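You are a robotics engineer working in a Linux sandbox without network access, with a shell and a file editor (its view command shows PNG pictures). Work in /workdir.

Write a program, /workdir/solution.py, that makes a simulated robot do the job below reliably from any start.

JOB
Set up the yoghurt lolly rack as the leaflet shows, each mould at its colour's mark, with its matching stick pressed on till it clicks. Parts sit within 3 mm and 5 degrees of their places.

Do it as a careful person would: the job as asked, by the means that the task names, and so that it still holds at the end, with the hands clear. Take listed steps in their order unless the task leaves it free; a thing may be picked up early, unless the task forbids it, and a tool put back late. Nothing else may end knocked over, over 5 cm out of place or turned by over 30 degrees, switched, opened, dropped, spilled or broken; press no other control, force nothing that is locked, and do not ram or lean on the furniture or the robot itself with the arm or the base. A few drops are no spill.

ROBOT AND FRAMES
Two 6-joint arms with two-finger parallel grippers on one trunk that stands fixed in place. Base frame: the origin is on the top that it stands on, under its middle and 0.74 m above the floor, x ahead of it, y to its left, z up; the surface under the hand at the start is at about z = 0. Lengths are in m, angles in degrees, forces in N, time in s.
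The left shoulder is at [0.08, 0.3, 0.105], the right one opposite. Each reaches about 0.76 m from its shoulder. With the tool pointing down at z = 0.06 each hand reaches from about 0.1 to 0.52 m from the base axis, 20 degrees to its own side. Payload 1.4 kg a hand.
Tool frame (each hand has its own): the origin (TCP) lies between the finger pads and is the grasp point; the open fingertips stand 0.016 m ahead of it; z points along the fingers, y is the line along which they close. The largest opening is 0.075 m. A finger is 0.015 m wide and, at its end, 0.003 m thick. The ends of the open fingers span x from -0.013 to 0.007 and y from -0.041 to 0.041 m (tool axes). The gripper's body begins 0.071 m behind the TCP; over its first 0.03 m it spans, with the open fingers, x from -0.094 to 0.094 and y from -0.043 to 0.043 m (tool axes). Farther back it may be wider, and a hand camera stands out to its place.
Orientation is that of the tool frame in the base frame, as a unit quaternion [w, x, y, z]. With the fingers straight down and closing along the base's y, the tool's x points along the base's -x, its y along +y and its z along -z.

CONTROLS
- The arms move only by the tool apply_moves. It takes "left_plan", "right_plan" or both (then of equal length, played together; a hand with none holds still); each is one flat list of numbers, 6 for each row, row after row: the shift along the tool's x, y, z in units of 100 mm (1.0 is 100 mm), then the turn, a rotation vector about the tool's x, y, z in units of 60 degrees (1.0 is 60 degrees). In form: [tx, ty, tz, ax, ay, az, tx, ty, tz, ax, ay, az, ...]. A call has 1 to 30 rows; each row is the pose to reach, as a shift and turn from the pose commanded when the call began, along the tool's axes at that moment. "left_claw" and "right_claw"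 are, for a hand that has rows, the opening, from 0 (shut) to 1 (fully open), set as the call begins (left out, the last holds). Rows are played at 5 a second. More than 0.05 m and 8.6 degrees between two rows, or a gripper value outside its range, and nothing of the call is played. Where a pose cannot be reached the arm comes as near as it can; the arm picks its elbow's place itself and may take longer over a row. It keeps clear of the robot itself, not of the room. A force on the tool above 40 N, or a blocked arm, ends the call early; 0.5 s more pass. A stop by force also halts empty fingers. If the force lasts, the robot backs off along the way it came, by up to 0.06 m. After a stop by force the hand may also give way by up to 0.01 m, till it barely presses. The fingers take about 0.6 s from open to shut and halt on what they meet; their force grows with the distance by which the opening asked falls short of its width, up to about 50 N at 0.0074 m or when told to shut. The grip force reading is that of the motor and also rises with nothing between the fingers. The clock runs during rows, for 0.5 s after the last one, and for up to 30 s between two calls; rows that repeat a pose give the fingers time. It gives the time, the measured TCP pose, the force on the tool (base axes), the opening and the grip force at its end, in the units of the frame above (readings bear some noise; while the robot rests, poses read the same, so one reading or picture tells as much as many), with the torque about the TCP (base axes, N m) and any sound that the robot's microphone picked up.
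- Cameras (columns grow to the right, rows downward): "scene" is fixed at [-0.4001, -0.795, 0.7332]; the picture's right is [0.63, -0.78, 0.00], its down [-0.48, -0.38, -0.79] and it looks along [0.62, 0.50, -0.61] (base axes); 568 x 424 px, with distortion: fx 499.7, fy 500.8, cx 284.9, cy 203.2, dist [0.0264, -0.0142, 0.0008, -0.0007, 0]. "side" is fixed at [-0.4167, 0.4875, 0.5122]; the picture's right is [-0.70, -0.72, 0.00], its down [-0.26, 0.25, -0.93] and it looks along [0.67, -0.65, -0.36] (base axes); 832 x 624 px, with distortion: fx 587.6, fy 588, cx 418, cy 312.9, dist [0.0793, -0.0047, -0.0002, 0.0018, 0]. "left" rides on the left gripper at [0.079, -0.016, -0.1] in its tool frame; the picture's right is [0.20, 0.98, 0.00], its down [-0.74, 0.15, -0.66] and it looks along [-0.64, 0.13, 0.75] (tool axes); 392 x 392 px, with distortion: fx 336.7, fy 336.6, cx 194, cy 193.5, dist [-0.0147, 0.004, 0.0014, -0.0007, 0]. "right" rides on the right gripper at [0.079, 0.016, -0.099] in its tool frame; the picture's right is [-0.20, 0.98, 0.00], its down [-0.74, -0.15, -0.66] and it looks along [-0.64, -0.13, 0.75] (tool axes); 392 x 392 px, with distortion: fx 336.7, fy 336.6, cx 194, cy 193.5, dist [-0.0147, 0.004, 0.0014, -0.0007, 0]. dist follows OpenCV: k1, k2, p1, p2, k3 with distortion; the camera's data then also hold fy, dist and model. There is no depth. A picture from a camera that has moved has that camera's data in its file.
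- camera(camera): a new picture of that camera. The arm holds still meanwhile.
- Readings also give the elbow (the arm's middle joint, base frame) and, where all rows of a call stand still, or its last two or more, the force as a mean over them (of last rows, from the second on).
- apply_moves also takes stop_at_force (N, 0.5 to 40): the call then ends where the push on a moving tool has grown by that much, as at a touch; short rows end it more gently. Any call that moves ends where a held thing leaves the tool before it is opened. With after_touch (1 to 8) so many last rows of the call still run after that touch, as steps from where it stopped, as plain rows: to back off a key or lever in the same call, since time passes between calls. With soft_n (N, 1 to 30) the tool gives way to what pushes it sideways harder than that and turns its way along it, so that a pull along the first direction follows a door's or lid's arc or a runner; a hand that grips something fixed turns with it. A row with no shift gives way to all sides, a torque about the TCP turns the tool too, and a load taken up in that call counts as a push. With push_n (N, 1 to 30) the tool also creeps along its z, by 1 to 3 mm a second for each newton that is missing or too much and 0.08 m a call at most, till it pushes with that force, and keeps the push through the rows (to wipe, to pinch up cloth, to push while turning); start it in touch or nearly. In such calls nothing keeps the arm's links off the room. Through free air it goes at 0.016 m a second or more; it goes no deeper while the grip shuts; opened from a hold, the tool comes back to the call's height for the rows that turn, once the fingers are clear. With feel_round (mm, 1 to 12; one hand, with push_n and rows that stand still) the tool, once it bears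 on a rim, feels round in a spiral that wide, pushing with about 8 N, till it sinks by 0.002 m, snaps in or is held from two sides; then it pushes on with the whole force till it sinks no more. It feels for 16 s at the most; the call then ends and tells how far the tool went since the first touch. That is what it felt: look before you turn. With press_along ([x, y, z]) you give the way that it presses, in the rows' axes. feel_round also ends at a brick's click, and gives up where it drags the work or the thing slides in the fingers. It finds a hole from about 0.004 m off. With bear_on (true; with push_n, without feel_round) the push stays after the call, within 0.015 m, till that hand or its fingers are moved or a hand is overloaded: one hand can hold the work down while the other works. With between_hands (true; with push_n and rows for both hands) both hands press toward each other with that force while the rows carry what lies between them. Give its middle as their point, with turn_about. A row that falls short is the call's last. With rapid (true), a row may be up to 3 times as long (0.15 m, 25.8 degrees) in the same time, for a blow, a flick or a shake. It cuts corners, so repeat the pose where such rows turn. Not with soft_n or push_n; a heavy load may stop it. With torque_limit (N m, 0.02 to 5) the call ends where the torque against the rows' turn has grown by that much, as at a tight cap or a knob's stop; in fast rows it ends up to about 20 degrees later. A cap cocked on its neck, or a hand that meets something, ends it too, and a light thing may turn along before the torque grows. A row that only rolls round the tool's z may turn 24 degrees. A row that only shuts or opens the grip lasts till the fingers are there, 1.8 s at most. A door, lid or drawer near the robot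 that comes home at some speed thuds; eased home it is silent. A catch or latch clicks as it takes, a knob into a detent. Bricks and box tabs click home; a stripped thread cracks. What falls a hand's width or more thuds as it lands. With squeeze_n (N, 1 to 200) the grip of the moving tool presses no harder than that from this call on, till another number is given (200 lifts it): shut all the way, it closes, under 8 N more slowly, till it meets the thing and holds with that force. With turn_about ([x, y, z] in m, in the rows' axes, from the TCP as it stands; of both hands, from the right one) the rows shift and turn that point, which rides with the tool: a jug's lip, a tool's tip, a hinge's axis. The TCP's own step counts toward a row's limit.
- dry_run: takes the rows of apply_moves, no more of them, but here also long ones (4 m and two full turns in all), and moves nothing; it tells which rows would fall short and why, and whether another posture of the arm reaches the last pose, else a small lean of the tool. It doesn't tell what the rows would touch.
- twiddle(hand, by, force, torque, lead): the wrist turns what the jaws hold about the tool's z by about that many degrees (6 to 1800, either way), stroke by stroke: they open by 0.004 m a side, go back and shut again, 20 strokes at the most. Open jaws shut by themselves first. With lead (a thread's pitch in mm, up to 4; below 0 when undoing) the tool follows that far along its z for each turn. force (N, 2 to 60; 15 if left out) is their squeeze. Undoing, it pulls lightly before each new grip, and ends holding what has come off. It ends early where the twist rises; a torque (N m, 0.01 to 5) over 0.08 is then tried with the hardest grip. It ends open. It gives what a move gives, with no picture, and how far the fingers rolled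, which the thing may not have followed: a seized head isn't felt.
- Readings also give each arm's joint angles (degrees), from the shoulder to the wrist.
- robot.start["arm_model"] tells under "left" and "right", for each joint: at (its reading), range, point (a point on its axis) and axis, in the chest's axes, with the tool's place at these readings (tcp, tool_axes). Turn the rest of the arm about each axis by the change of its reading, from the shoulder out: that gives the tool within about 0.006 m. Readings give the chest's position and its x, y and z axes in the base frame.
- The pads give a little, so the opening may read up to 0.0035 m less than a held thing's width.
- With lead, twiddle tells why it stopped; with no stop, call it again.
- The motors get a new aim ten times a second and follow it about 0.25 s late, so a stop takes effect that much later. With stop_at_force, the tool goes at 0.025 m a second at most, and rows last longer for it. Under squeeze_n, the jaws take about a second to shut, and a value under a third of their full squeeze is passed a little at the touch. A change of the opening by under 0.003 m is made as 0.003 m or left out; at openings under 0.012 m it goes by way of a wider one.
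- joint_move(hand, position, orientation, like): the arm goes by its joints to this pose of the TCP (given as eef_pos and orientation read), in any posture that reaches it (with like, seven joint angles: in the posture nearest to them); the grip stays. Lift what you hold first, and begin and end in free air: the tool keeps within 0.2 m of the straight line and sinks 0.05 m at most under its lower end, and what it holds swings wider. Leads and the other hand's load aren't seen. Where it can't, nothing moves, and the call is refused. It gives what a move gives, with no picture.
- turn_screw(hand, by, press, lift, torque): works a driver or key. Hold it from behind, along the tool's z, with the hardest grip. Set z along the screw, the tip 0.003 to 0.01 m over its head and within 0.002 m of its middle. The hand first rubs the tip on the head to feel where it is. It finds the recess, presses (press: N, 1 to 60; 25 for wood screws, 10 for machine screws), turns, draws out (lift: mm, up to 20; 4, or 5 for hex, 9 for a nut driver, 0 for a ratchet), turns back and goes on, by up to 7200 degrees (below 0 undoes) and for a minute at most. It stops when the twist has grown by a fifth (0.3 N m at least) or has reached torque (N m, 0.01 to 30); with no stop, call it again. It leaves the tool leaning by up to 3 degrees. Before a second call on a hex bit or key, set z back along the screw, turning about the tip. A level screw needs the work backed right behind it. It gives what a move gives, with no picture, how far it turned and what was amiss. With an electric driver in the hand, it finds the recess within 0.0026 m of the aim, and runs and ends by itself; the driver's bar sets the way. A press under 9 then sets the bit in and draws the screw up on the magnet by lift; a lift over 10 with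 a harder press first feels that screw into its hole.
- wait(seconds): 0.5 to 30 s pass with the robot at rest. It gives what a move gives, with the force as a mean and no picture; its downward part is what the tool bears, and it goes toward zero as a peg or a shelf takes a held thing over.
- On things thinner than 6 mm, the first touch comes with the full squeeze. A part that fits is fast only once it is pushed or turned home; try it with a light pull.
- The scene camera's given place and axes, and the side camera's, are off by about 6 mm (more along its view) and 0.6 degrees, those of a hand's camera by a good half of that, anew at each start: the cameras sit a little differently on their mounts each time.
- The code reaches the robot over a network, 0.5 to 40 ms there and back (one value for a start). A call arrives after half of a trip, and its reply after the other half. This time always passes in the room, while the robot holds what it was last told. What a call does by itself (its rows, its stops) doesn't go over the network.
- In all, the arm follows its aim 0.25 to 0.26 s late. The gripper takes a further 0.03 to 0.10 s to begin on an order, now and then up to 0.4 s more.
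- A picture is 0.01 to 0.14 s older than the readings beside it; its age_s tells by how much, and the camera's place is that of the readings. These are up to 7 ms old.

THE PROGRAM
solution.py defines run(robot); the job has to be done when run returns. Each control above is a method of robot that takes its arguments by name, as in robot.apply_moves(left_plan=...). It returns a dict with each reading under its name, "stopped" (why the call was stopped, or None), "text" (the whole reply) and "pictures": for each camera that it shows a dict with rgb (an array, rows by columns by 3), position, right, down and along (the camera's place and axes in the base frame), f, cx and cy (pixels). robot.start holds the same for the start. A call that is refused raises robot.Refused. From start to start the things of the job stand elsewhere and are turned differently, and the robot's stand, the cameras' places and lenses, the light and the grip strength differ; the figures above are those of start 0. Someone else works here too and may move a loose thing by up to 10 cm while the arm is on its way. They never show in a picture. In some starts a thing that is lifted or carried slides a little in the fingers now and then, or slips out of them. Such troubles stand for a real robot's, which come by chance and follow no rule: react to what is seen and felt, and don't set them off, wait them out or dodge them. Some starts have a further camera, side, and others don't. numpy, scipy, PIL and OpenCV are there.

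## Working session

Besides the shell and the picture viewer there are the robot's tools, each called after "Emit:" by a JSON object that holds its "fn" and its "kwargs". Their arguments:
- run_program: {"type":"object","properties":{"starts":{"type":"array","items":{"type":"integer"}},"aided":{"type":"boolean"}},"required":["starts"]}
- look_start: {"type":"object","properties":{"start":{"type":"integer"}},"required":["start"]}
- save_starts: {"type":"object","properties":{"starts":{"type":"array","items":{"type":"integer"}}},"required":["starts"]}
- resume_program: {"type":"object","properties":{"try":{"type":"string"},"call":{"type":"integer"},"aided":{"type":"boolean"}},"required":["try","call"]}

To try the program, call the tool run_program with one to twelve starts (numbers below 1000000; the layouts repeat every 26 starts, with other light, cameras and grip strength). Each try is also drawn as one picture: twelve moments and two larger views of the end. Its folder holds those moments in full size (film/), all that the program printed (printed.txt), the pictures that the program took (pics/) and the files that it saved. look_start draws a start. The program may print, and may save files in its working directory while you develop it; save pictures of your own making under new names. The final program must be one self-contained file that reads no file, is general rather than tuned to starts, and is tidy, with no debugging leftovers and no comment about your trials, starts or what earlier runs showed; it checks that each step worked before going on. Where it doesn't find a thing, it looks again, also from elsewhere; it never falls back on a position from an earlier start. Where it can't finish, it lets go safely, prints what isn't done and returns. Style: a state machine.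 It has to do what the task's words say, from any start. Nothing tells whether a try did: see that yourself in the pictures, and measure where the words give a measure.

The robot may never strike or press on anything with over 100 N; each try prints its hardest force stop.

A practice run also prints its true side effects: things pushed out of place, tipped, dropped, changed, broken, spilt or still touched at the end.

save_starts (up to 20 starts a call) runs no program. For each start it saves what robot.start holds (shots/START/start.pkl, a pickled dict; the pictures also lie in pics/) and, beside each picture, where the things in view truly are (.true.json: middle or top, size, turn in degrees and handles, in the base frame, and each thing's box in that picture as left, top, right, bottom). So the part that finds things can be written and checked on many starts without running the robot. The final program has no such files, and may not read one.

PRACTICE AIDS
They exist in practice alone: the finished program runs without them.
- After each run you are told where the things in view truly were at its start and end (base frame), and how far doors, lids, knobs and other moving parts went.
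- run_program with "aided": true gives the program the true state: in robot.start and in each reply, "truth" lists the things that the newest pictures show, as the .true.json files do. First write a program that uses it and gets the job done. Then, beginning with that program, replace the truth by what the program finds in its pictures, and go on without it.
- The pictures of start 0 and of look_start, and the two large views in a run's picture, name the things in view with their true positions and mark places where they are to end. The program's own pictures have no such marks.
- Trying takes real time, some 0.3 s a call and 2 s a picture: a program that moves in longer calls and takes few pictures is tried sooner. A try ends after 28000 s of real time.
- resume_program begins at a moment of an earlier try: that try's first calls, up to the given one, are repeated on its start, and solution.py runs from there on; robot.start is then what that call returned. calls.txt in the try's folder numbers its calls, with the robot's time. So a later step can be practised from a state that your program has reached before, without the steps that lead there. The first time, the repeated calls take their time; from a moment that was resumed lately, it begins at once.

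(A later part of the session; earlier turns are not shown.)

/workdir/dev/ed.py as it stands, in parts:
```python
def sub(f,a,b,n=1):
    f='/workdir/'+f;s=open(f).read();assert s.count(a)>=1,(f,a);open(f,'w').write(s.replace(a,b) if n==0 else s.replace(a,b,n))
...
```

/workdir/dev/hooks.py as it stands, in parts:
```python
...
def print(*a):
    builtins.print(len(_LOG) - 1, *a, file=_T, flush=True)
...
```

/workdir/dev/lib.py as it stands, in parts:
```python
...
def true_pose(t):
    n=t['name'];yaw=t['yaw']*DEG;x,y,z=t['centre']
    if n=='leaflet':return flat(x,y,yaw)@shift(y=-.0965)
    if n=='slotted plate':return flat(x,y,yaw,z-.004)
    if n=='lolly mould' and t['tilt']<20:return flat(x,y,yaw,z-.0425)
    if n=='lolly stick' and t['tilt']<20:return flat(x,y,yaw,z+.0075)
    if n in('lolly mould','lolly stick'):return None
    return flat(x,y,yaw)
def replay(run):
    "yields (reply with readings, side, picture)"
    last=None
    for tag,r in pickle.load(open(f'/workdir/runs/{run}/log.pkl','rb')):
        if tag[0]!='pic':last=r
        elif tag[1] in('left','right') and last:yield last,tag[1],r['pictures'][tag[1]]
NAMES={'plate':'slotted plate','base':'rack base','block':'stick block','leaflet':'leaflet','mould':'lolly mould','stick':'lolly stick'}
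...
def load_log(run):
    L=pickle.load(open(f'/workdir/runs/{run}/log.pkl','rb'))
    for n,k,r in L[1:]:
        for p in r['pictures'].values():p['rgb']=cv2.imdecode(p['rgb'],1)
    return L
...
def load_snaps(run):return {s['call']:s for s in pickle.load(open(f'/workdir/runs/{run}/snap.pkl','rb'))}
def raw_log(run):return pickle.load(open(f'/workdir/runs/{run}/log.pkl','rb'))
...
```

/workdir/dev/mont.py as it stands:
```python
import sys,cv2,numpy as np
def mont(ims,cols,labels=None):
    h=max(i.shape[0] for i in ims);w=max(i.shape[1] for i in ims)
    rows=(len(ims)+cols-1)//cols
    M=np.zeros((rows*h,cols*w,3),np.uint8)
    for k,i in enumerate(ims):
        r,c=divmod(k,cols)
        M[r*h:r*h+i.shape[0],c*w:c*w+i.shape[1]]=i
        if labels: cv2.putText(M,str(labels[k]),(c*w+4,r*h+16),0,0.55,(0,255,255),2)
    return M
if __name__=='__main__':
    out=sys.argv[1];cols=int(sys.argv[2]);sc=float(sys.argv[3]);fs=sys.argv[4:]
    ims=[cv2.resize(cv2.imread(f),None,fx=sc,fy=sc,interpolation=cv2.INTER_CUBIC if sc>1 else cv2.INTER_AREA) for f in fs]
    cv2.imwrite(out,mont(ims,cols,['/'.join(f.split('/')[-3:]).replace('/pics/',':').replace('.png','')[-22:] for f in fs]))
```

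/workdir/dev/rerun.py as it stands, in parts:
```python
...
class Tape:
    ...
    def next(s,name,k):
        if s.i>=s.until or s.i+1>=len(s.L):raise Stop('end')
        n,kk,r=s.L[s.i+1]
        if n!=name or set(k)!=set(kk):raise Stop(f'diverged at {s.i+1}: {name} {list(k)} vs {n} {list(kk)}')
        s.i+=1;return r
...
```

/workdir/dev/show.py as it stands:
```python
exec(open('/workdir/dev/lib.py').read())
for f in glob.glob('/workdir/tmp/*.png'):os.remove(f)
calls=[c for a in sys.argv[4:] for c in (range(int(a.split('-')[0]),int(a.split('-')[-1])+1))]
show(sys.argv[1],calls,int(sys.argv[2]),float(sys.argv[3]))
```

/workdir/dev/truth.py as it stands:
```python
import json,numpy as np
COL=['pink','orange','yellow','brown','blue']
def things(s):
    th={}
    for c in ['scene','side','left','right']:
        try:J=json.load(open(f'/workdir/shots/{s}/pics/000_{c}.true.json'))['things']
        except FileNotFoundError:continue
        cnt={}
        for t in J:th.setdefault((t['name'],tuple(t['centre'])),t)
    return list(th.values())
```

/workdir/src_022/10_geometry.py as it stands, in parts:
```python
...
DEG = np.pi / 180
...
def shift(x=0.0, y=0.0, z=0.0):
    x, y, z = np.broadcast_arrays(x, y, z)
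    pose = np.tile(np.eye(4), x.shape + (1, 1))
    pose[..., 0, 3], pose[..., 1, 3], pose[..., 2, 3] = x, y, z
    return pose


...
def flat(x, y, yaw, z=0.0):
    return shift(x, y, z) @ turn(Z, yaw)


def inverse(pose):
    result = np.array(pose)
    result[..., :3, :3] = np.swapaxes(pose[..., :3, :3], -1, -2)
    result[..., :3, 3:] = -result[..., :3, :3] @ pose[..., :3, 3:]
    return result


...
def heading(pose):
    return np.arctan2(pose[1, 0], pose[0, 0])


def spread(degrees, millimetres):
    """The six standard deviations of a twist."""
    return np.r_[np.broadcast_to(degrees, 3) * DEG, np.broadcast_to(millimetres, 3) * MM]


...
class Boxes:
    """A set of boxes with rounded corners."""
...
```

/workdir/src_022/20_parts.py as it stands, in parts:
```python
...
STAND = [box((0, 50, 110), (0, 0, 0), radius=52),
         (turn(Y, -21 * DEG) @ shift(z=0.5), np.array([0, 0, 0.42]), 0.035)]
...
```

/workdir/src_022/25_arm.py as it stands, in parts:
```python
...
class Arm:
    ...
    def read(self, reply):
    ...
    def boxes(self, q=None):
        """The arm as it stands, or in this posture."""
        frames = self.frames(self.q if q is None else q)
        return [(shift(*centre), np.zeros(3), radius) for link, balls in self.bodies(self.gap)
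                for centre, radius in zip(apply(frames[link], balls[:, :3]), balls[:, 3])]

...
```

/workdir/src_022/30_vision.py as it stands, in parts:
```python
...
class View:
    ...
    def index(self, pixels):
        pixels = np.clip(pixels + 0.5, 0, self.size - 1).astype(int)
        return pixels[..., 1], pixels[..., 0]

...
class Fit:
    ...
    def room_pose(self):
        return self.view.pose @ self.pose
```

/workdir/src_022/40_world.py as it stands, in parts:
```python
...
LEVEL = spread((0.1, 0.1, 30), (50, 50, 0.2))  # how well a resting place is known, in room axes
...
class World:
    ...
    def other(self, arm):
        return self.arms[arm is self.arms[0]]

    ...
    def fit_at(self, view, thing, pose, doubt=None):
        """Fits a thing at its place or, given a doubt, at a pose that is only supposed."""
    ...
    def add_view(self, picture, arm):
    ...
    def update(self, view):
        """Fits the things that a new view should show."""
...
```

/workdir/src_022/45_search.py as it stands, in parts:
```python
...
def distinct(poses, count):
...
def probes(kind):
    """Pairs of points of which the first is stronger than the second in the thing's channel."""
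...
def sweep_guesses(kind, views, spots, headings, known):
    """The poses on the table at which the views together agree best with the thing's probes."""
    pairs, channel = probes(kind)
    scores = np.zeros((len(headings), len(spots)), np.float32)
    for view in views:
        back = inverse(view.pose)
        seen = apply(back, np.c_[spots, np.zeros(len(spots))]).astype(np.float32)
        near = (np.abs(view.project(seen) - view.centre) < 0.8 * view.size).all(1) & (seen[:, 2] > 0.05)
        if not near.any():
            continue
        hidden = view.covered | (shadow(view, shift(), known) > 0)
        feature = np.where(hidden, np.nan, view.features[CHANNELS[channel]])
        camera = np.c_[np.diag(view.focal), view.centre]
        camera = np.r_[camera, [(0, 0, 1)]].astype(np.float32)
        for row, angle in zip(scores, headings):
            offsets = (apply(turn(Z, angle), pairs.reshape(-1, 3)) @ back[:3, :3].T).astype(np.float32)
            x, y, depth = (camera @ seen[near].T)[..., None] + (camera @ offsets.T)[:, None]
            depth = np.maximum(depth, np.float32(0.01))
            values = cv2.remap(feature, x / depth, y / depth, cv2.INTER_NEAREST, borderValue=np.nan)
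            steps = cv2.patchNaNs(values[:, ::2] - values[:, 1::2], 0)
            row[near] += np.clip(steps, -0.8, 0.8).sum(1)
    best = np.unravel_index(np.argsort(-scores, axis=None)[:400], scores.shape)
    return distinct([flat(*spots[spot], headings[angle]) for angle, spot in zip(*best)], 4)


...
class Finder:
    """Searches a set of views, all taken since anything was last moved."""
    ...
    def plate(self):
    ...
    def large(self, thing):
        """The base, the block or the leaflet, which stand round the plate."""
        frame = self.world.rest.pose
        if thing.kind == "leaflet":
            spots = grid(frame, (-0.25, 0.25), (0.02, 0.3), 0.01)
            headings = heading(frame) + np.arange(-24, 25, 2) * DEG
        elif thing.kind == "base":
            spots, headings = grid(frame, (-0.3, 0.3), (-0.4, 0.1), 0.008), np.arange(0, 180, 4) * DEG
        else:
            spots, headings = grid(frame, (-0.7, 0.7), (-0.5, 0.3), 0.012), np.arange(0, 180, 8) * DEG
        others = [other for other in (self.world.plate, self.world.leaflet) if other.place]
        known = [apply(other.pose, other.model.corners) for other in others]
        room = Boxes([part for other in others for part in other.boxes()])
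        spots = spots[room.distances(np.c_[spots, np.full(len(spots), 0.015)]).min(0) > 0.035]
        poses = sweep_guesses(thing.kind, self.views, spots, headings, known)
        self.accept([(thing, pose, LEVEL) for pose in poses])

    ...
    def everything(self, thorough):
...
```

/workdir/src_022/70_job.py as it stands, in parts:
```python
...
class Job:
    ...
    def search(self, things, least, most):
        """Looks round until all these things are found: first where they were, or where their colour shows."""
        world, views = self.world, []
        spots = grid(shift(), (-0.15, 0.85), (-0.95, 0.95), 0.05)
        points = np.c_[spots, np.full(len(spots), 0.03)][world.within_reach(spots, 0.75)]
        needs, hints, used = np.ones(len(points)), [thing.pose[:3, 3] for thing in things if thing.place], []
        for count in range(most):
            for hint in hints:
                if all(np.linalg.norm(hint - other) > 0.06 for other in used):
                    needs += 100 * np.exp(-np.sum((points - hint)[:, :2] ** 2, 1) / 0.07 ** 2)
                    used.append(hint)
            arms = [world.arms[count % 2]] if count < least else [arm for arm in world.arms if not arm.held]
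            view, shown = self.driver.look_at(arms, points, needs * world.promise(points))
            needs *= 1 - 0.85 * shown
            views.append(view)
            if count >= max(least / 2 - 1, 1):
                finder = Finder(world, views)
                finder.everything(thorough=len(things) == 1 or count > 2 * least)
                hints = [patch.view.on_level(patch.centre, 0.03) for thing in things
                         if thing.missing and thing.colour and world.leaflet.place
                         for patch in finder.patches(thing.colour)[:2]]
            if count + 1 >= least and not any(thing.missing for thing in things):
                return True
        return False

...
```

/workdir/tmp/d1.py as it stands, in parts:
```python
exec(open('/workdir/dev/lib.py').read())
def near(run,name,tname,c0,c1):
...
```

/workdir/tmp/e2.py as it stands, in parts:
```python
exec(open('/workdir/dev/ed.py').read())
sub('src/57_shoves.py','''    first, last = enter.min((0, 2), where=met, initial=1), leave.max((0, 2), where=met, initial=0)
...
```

View /workdir/tmp/a.png

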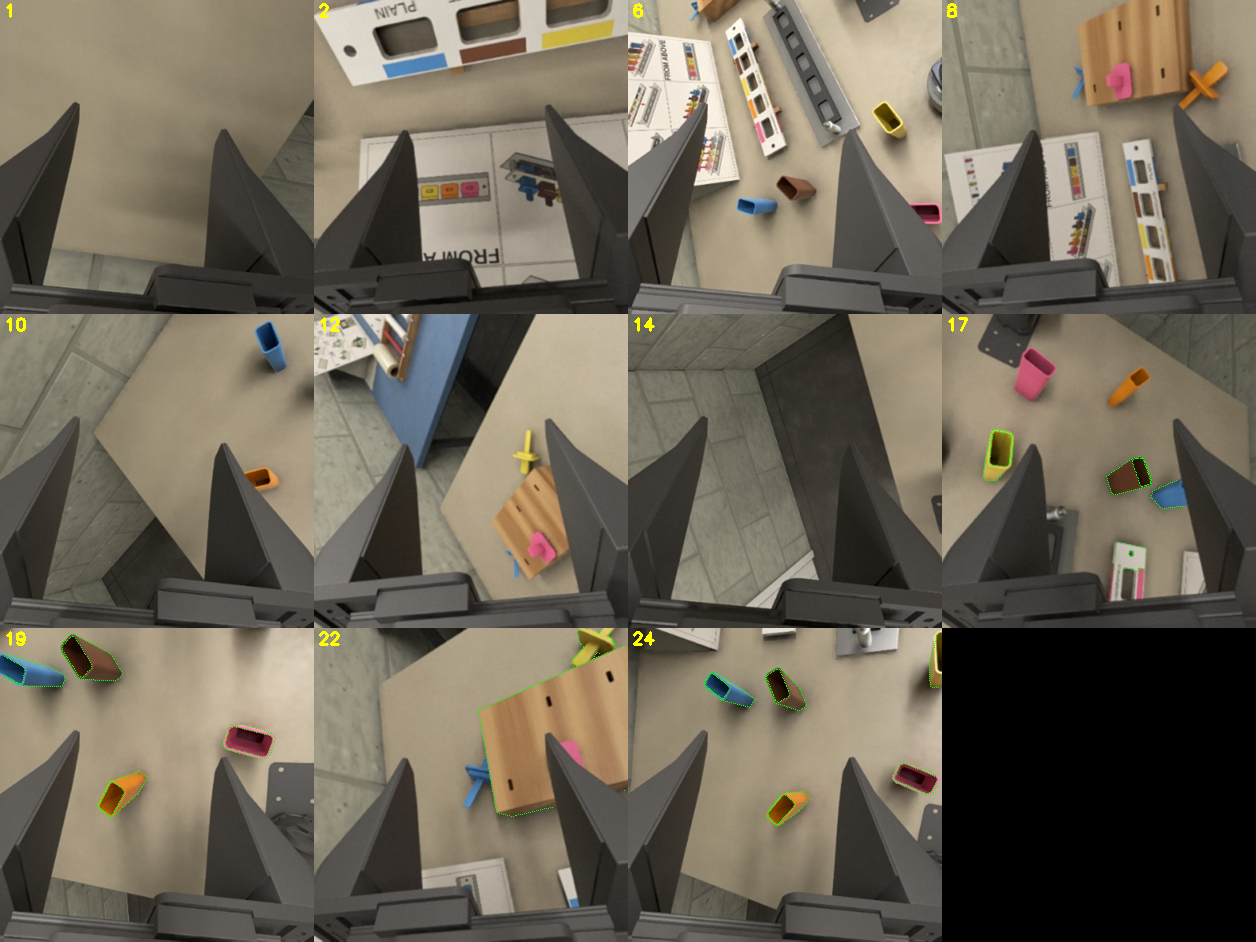

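```bash
cd /workdir && cat > dev/b33.py <<'E'
exec(open('/workdir/dev/lib.py').read())
run=sys.argv[1];upto=int(sys.argv[2])
L=load_log(run);w=World(L[0][2]);V=[];C=[]
truth=flat(0.238,-0.196,-84*DEG)
for i,(n,k,r) in enumerate(L[1:upto+1],1):
    if n=='camera':
        a=w.arms[k['camera']=='right'];v=w.add_view(r['pictures'][a.side],a);a.q=v.q;w.update(v)
        if i>2:V.append(v);C.append(i)
        if len(V)>=5:
            f=Finder(w,V)
            _m=f.merit
            def m(th,pose,doubt,source=None):
                res=_m(th,pose,doubt,source)
                if th.kind=='base':print('  ',i,'guess',pose[:2,3].round(3),round(heading(pose)/DEG),'merit %.0f'%res[0],res[1].count,round(res[1].share,2),C[V.index(res[1].view)])
                return res
            f.merit=m;f.everything(False)
            print(i,'base',w.base.place and w.base.pose[:3,3],'plate',w.plate.place and w.plate.pose[:3,3])
            if w.base.place:break
    else:
        for a in w.arms:
            if a.side+'_plan' in k:a.read(r)
pose=shift(.014,.005)@truth
for v,c in zip(V,C):
    if v.image is None:continue
    f=w.fit_at(v,w.base,pose,np.minimum(LEVEL,spread(7,7)))
    if f.count:print(c,f.count,round(f.share,2),round(f.showing,2),round(f.surprise,1),f.room_pose()[:2,3].round(3),round(heading(f.room_pose())/DEG))
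E
python dev/b33.py 022_start33 33
```

```text
   14 guess [ 0.438 -0.488] 164 merit 0 265 0.19 8
   14 guess [ 0.38  -0.468] 160 merit 0 159 0.26 6
   14 guess [ 0.348 -0.47 ] 176 merit 0 68 0.43 6
   14 guess [ 0.422 -0.497] 48 merit 0 167 0.16 12
14 base None plate [ 0.385 -0.216  0.014]
   17 guess [0.434 0.081] 164 merit 0 173 0.06 6
   17 guess [ 0.477 -0.486] 132 merit 0 70 0.13 6
   17 guess [ 0.427 -0.441] 136 merit 0 109 0.17 6
   17 guess [ 0.453 -0.487] 152 merit 0 99 0.15 6
17 base None plate [ 0.386 -0.213  0.014]
   19 guess [0.442 0.081] 160 merit 0 113 0.08 19
   19 guess [0.387 0.078] 4 merit 0 94 0.06 10
   19 guess [0.442 0.081] 0 merit 0 50 0.08 19
   19 guess [0.333 0.042] 32 merit 0 186 0.1 6
19 base None plate [ 0.387 -0.214  0.014]
   22 guess [0.443 0.073] 168 merit 0 162 0.11 6
   22 guess [0.387 0.078] 4 merit 0 129 0.07 6
   22 guess [0.333 0.034] 36 merit 0 153 0.08 17
   22 guess [0.323 0.074] 4 merit 0 74 0.12 10
22 base None plate [ 0.388 -0.214  0.014]
   24 guess [0.379 0.077] 4 merit 0 144 0.05 6
   24 guess [0.442 0.081] 0 merit 0 167 0.08 6
   24 guess [0.387 0.07 ] 176 merit 0 172 0.08 6
   24 guess [0.325 0.042] 32 merit 0 186 0.1 6
24 base None plate [ 0.387 -0.212  0.014]
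   27 guess [0.387 0.07 ] 176 merit 0 169 0.08 6
   27 guess [0.333 0.042] 36 merit 0 192 0.09 6
   27 guess [0.434 0.081] 172 merit 0 72 0.14 17
   27 guess [ 0.397 -0.475] 0 merit 0 84 0.43 27
27 base None plate [ 0.387 -0.211  0.014]
   29 guess [0.434 0.081] 172 merit 0 174 0.06 6
   29 guess [0.442 0.081] 0 merit 0 180 0.07 24
   29 guess [0.387 0.07 ] 176 merit 0 169 0.08 6
   29 guess [0.333 0.042] 36 merit 0 192 0.08 6
29 base None plate [ 0.386 -0.211  0.014]
   31 guess [ 0.397 -0.475] 0 merit -23 55 0.56 6
   31 guess [ 0.356 -0.469] 0 merit -9 52 0.69 31
   31 guess [0.434 0.081] 172 merit 0 168 0.08 6
   31 guess [ 0.445 -0.48 ] 168 merit 0 70 0.43 27
31 base None plate [ 0.387 -0.211  0.014]
   33 guess [ 0.397 -0.475] 0 merit -27 55 0.55 6
   33 guess [ 0.364 -0.469] 0 merit -27 55 0.56 6
   33 guess [ 0.445 -0.48 ] 168 merit 0 68 0.41 27
   33 guess [ 0.405 -0.474] 176 merit -27 57 0.58 6
33 base None plate [ 0.387 -0.211  0.014]
6 265 0.93 1.0 0.8 [ 0.251 -0.194] -81
17 21 1.0 0.08 0.5 [ 0.251 -0.193] -81
24 4 0.0 0.02 0.0 [ 0.252 -0.191] -84
31 36 0.97 0.14 0.8 [ 0.252 -0.193] -81
```

```bash
cd /workdir && python dev/show.py 022_start33 6 0.55 27-70
```

```text
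(no output)
```

View /workdir/tmp/a.png

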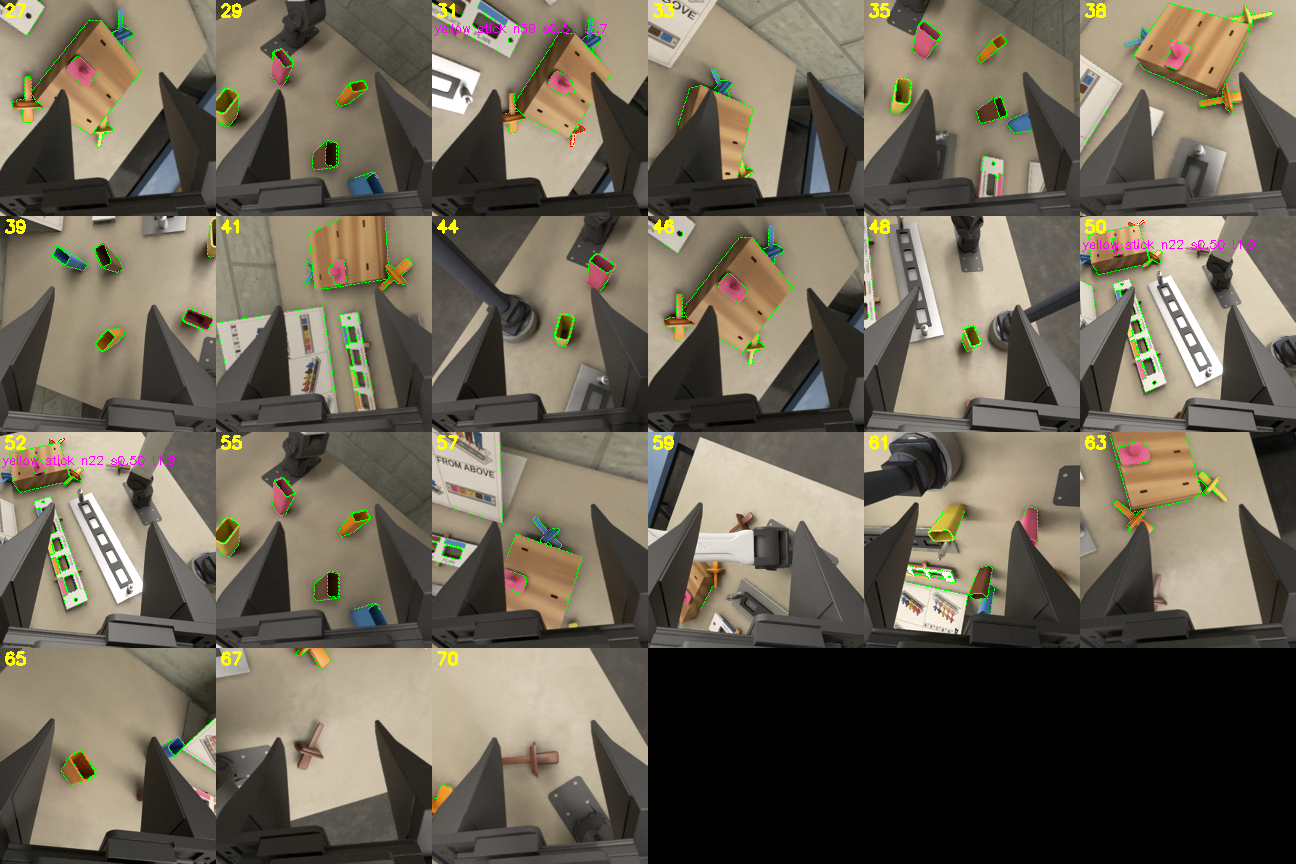

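```bash
cd /workdir && python - <<'E'
exec(open('/workdir/dev/ed.py').read())
f='src/45_search.py'
sub(f,'''    """The poses on the table at which the views together agree best with the thing's probes."""
    pairs, channel = probes(kind)
    scores = np.zeros((len(headings), len(spots)), np.float32)
    for view in views:
''','''    """The poses on the table at which all views together, or any one, agree best with the thing's probes."""
    pairs, channel = probes(kind)
    scores, guesses = np.zeros((len(views), len(headings), len(spots)), np.float32), []
    for view, rows in zip(views, scores):
''')
sub(f,'for row, angle in zip(scores, headings):','for row, angle in zip(rows, headings):')
sub(f,'''    best = np.unravel_index(np.argsort(-scores, axis=None)[:400], scores.shape)
    return distinct([flat(*spots[spot], headings[angle]) for angle, spot in zip(*best)], 4)
''','''    for ratings in (scores.sum(0), scores.max(0)):
        best = np.unravel_index(np.argsort(-ratings, axis=None)[:400], ratings.shape)
        guesses += distinct([flat(*spots[spot], headings[angle]) for angle, spot in zip(*best)], 4)
    return distinct(guesses, 8)
''')
sub(f,'''        others = [other for other in (self.world.plate, self.world.leaflet) if other.place]
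''','''        others = [other for other in self.world.things if other.place and other.model and not other.lost]
''')
E
grep -n "def large" -A18 src/45_search.py; python dev/b33.py 022_start33 20
```

```text
209:    def large(self, thing):
210-        """The base, the block or the leaflet, which stand round the plate."""
211-        frame = self.world.rest.pose
212-        if thing.kind == "leaflet":
213-            spots = grid(frame, (-0.25, 0.25), (0.02, 0.3), 0.01)
214-            headings = heading(frame) + np.arange(-24, 25, 2) * DEG
215-        elif thing.kind == "base":
216-            spots, headings = grid(frame, (-0.3, 0.3), (-0.4, 0.1), 0.008), np.arange(0, 180, 4) * DEG
217-        else:
218-            spots, headings = grid(frame, (-0.7, 0.7), (-0.5, 0.3), 0.012), np.arange(0, 180, 8) * DEG
219-        others = [other for other in self.world.things if other.place and other.model and not other.lost]
220-        known = [apply(other.pose, other.model.corners) for other in others]
221-        room = Boxes([part for other in others for part in other.boxes()])
222-        spots = spots[room.distances(np.c_[spots, np.full(len(spots), 0.015)]).min(0) > 0.035]
223-        poses = sweep_guesses(thing.kind, self.views, spots, headings, known)
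224-        self.accept([(thing, pose, LEVEL) for pose in poses])
225-
226-    def recount(self):
227-        """Makes sure that the base has not been taken to stand one pocket farther along."""
   14 guess [ 0.438 -0.488] 164 merit 0 265 0.19 8
   14 guess [ 0.38  -0.468] 160 merit 0 159 0.26 6
   14 guess [ 0.348 -0.47 ] 176 merit 0 68 0.43 6
   14 guess [ 0.422 -0.497] 48 merit 0 167 0.16 12
   14 guess [ 0.254 -0.243] 96 merit 23 231 0.81 6
   14 guess [ 0.232 -0.14 ] 96 merit 22 239 0.79 6
   14 guess [ 0.248 -0.267] 96 merit 22 231 0.81 6
   14 guess [ 0.243 -0.188] 96 merit 36 265 0.91 6
14 base [ 0.25  -0.198  0.   ] plate [ 0.385 -0.216  0.014]
6 265 0.92 1.0 1.1 [ 0.249 -0.198] -81
```

```bash
cd /workdir && python - <<'E'
exec(open('/workdir/dev/ed.py').read())
f='src/45_search.py'
sub(f,'''        room = Boxes([part for other in others for part in other.boxes()])
''','''        room = Boxes([part for other in others if not other.colour for part in other.boxes()] + STAND)
''')
f='src/70_job.py'
sub(f,'''        needs, hints, used = np.ones(len(points)), [thing.pose[:3, 3] for thing in things if thing.place], []
''','''        needs, hints, used = np.ones(len(points)), [thing.pose[:3, 3] for thing in things if thing.place], []
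''')
sub(f,'needs += 100 * np.exp(','needs += (25 if count else 100) * np.exp(')
E
grep -v " press " runs/022_start36/trace.txt | awk '$1>=600' | cut -c1-170; grep -n "blue stick" runs/022_start36/trace.txt | head; grep -n "^STAND" -A3 src/*.py
```

```text
604 brown stick rests [-0.6 -0.1  0.3  0.2  0.5  1.2] True True False
604 > locate blue stick r None
604 plan inf left [-3.  0. 22.] [0.9 0.  0.5] 8 skew 0 [ 0.17 -0.32  0.09]
604 locate: no way to move the blue stick
604 > recover blue stick r None
604 > locate orange stick r None
604 plan 0.2 right [ 0. -0. 27.] [-0.1  0.  -1. ] 8 skew 0 [ 0.18 -0.13  0.09]
604 > reach orange stick r None
609 > take orange stick r None
613 orange stick taken [-0.   0.3 -0.2 -0.7  0.5 -0.5] gap 7.0 True
615 > carry orange stick r 955.2
616 first look [ 0.2 -0.2  0.2  0.6  0.5 -0.2] (np.int64(87), np.float64(0.9))
616 plan 0.4 right [ 0.  0. 26.] [-0.1 -0.  -1. ] 8 skew 0 [ 0.18 -0.13  0.09]
620 > align orange stick r 966.8
626 > lower orange stick r 972.8
639 > release orange stick r 985.1
644 orange stick rests [1.1 1.5 0.3 2.6 0.2 4.7] True True False
644 > locate blue stick r None
644 plan -1.6 right [22. 17. -1.] [-0. -1.  0.] 10 skew 0 [ 0.04 -0.06  0.  ]
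644 > reach blue stick r None
649 > shove blue stick r None
655 shoved 9.1 [ 34. -59.   1.] [ 1.4 -1.3  4.5]
658 > locate blue stick r 1018.0
660 plan inf left [-3.  0. 22.] [0.9 0.  0.5] 8 skew 0 [ 0.17 -0.32  0.09]
660 locate: no way to move the blue stick
660 > recover blue stick r None
660 > locate blue stick r None
660 plan inf left [-3.  0. 22.] [0.9 0.  0.5] 8 skew 0 [ 0.17 -0.32  0.09]
660 locate: no way to move the blue stick
660 > recover blue stick r None
660 > locate blue stick r None
660 plan inf left [-3.  0. 22.] [0.9 0.  0.5] 8 skew 0 [ 0.17 -0.32  0.09]
660 locate: no way to move the blue stick
660 > recover blue stick r None
660 > inspect blue stick r None
662 inspect [] [(np.float64(1.8), 0), (np.float64(1.9), 0), (np.float64(6.0), np.int64(0)), (np.float64(2.3), 0), (np.float64(1.5), np.int64(0))]
662 > finish blue stick r None
664 Not done: blue stick
10:14 found blue stick [ 0.44  -0.417  0.017] up -0.01 None
258:604 > locate blue stick r None
260:604 locate: no way to move the blue stick
261:604 > recover blue stick r None
283:644 > locate blue stick r None
285:644 > reach blue stick r None
286:649 > shove blue stick r None
288:658 > locate blue stick r 1018.0
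290:660 locate: no way to move the blue stick
291:660 > recover blue stick r None
src/20_parts.py:100:STAND = [box((0, 50, 110), (0, 0, 0), radius=52),
src/20_parts.py-101-         (turn(Y, -21 * DEG) @ shift(z=0.5), np.array([0, 0, 0.42]), 0.035)]
src/20_parts.py-102-FOOT = [box((0, 0, 120), (0, 0, 20), radius=42), box((80, 200, 6), (0, 0, 3)),
src/20_parts.py-103-        box((0, 0, 0), (0, 0, 98), radius=65)]
```

```bash
cd /workdir && python - <<'E'
exec(open('/workdir/dev/lib.py').read())
L=raw_log('022_start36');last=None
for i,(n,k,r) in enumerate(L):
    for t in r.get('truth') or []:
        if t['name']=='lolly stick' and t['centre'][0]>0.43 and abs(t['centre'][1]+.43)<.06:
            key=(tuple(np.round(t['centre'],3)),round(t['yaw']),round(t['tilt']))
            if key!=last:print(i,key);last=key
E
python dev/show.py 022_start36 5 0.7 644-660
```

```text
0 ((np.float64(0.453), np.float64(-0.402), np.float64(0.018)), 97, 90)
654 ((np.float64(0.453), np.float64(-0.401), np.float64(0.017)), 94, 88)
655 ((np.float64(0.488), np.float64(-0.455), np.float64(0.018)), 94, 88)
656 ((np.float64(0.492), np.float64(-0.455), np.float64(0.02)), 94, 103)
657 ((np.float64(0.497), np.float64(-0.454), np.float64(0.021)), 95, 112)
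```

View /workdir/tmp/a.png

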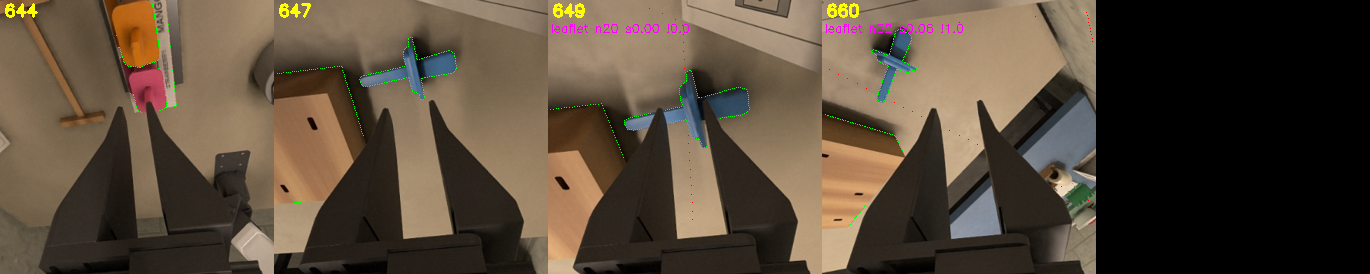

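```bash
cd /workdir && head -16 runs/022_start36/trace.txt; grep -n "SHEET\|leaflet" src/20_parts.py; python - <<'E'
exec(open('/workdir/dev/lib.py').read())
import glob
for d in sorted(glob.glob('/workdir/runs/02[02]_*')+glob.glob('/workdir/runs/01[68]_*')):
    run=d.split('/')[-1]
    try:L=raw_log(run);S=load_snaps(run)
    except Exception:continue
    T=None
    for n,k,r in L:
        T=T or next((t for t in r.get('truth') or [] if t['name']=='leaflet'),None)
    s=S[max(S)]
    if 'leaflet' not in s['things'] or not T:print(run,'none');continue
    e=inverse(true_pose(T))@s['things']['leaflet']['pose']
    F=[f for s in S.values() for f in s['fits'] if f['name']=='leaflet']
    print(run,(e[:2,3]*1000).round(),round(heading(e)/DEG,1),'good %d of %d'%(sum(f['good'] for f in F),len(F)),'absent',sum(f['count']>=30 and f['share']<.3 for f in F))
E
python dev/show.py 022_start36 5 0.7 1-28
```

```text
0 > survey None None 0.0
14 found leaflet [ 0.471 -0.139 -0.   ] up 1.00 None
14 found base [ 0.192 -0.193 -0.   ] up 1.00 None
14 found block [ 0.268 -0.477  0.   ] up 1.00 None
14 found pink stick [ 0.305 -0.357  0.017] up 0.28 None
14 found orange mould [ 0.472  0.161 -0.   ] up 1.00 None
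14 found yellow mould [ 0.096  0.003 -0.   ] up 1.00 None
14 found yellow stick [ 0.308 -0.675  0.016] up -0.38 None
14 found blue mould [ 0.417  0.021 -0.   ] up 1.00 None
14 found blue stick [ 0.44  -0.417  0.017] up -0.01 None
16 found orange stick [ 0.199 -0.431  0.064] up 1.00 None
30 found brown stick [ 0.088 -0.483  0.017] up 0.01 None
44 found pink mould [0.124 0.196 0.015] up -0.09 None
71 found brown mould [0.149 0.087 0.001] up 0.99 None
71 > locate plate None None
74 plan 0.2 right [ 0. -0.  9.] [-0.  0. -1.] 58 skew 0 [ 0.18 -0.19  0.05]
16:SHEET = shift(z=5 * MM) @ turn(X, np.pi / 2 - LEAFLET_LEAN) @ shift(y=0.1485)  # in the leaflet
59:    "leaflet": [box((420, 40, 297), (0, 20, 148.5), lean=-LEAFLET_LEAN),
016_start15 [  9. -13.] -1.3 good 20 of 22 absent 0
016_start2 [-1.  0.] 0.6 good 50 of 52 absent 0
016_start4 [3. 9.] -0.3 good 53 of 58 absent 0
016_start6 [ 3. -3.] -0.3 good 37 of 37 absent 0
016_start7 [-17.  12.] 2.6 good 82 of 82 absent 0
016_start9 [ -9. -12.] 1.6 good 39 of 41 absent 0
018_start0 [ 21. -20.] -1.8 good 51 of 52 absent 1
018_start10 [ 12. -14.] -2.0 good 57 of 58 absent 0
018_start12 [ 9. -3.] -0.6 good 51 of 51 absent 0
018_start13 [-3. -9.] -0.5 good 60 of 65 absent 2
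018_start14 [ 3. -8.] -0.8 good 25 of 25 absent 0
018_start16 [-6. -3.] 0.6 good 54 of 54 absent 0
018_start18 [-3. -1.] -0.3 good 44 of 44 absent 0
018_start21 [-1. -8.] 0.4 good 14 of 14 absent 0
018_start25 [ 5. -9.] -1.2 good 44 of 44 absent 0
018_start3 [-7.  3.] 1.1 good 21 of 21 absent 0
018_start5 [ 3. -3.] -0.4 good 49 of 49 absent 0
018_start8 [ 2. -8.] -1.5 good 47 of 47 absent 0
020_start1 [-2.  6.] 0.8 good 44 of 45 absent 0
020_start11 [-5.  1.] -0.3 good 37 of 47 absent 6
020_start14 [ 4. -8.] -1.0 good 31 of 31 absent 0
020_start17 [-6. -2.] 0.7 good 40 of 40 absent 0
020_start19 [-3. -2.] 0.1 good 65 of 68 absent 0
020_start20 [ 0. -2.] -0.2 good 46 of 46 absent 0
020_start21 [ -1. -10.] 0.6 good 32 of 34 absent 1
020_start22 [-15.   3.] 1.5 good 35 of 35 absent 0
020_start23 [ 1. -3.] 0.3 good 35 of 39 absent 1
020_start24 [-3. -4.] 1.2 good 49 of 49 absent 0
020_start3 [-5.  0.] 1.0 good 42 of 43 absent 0
022_start32 [ 2. -2.] -0.3 good 33 of 33 absent 0
022_start33 [-17.  13.] 2.5 good 6 of 6 absent 0
022_start34 [ 3. -6.] -1.5 good 48 of 48 absent 0
022_start35 [-10. -12.] 1.5 good 46 of 48 absent 0
022_start36 [ 16. -14.] -2.4 good 30 of 34 absent 1
022_start37 [-5. -1.] -0.2 good 28 of 37 absent 4
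022_start38 [10. -2.] -0.4 good 44 of 44 absent 0
022_start39 [ -1. -11.] -0.7 good 55 of 57 absent 2
022_start41 [  6. -11.] -0.8 good 21 of 23 absent 0
022_start42 [-7. -3.] 0.7 good 55 of 56 absent 0
022_start44 [-3. -1.] -0.2 good 41 of 42 absent 0
022_start89 [-6.  1.] -0.3 good 53 of 56 absent 3
```

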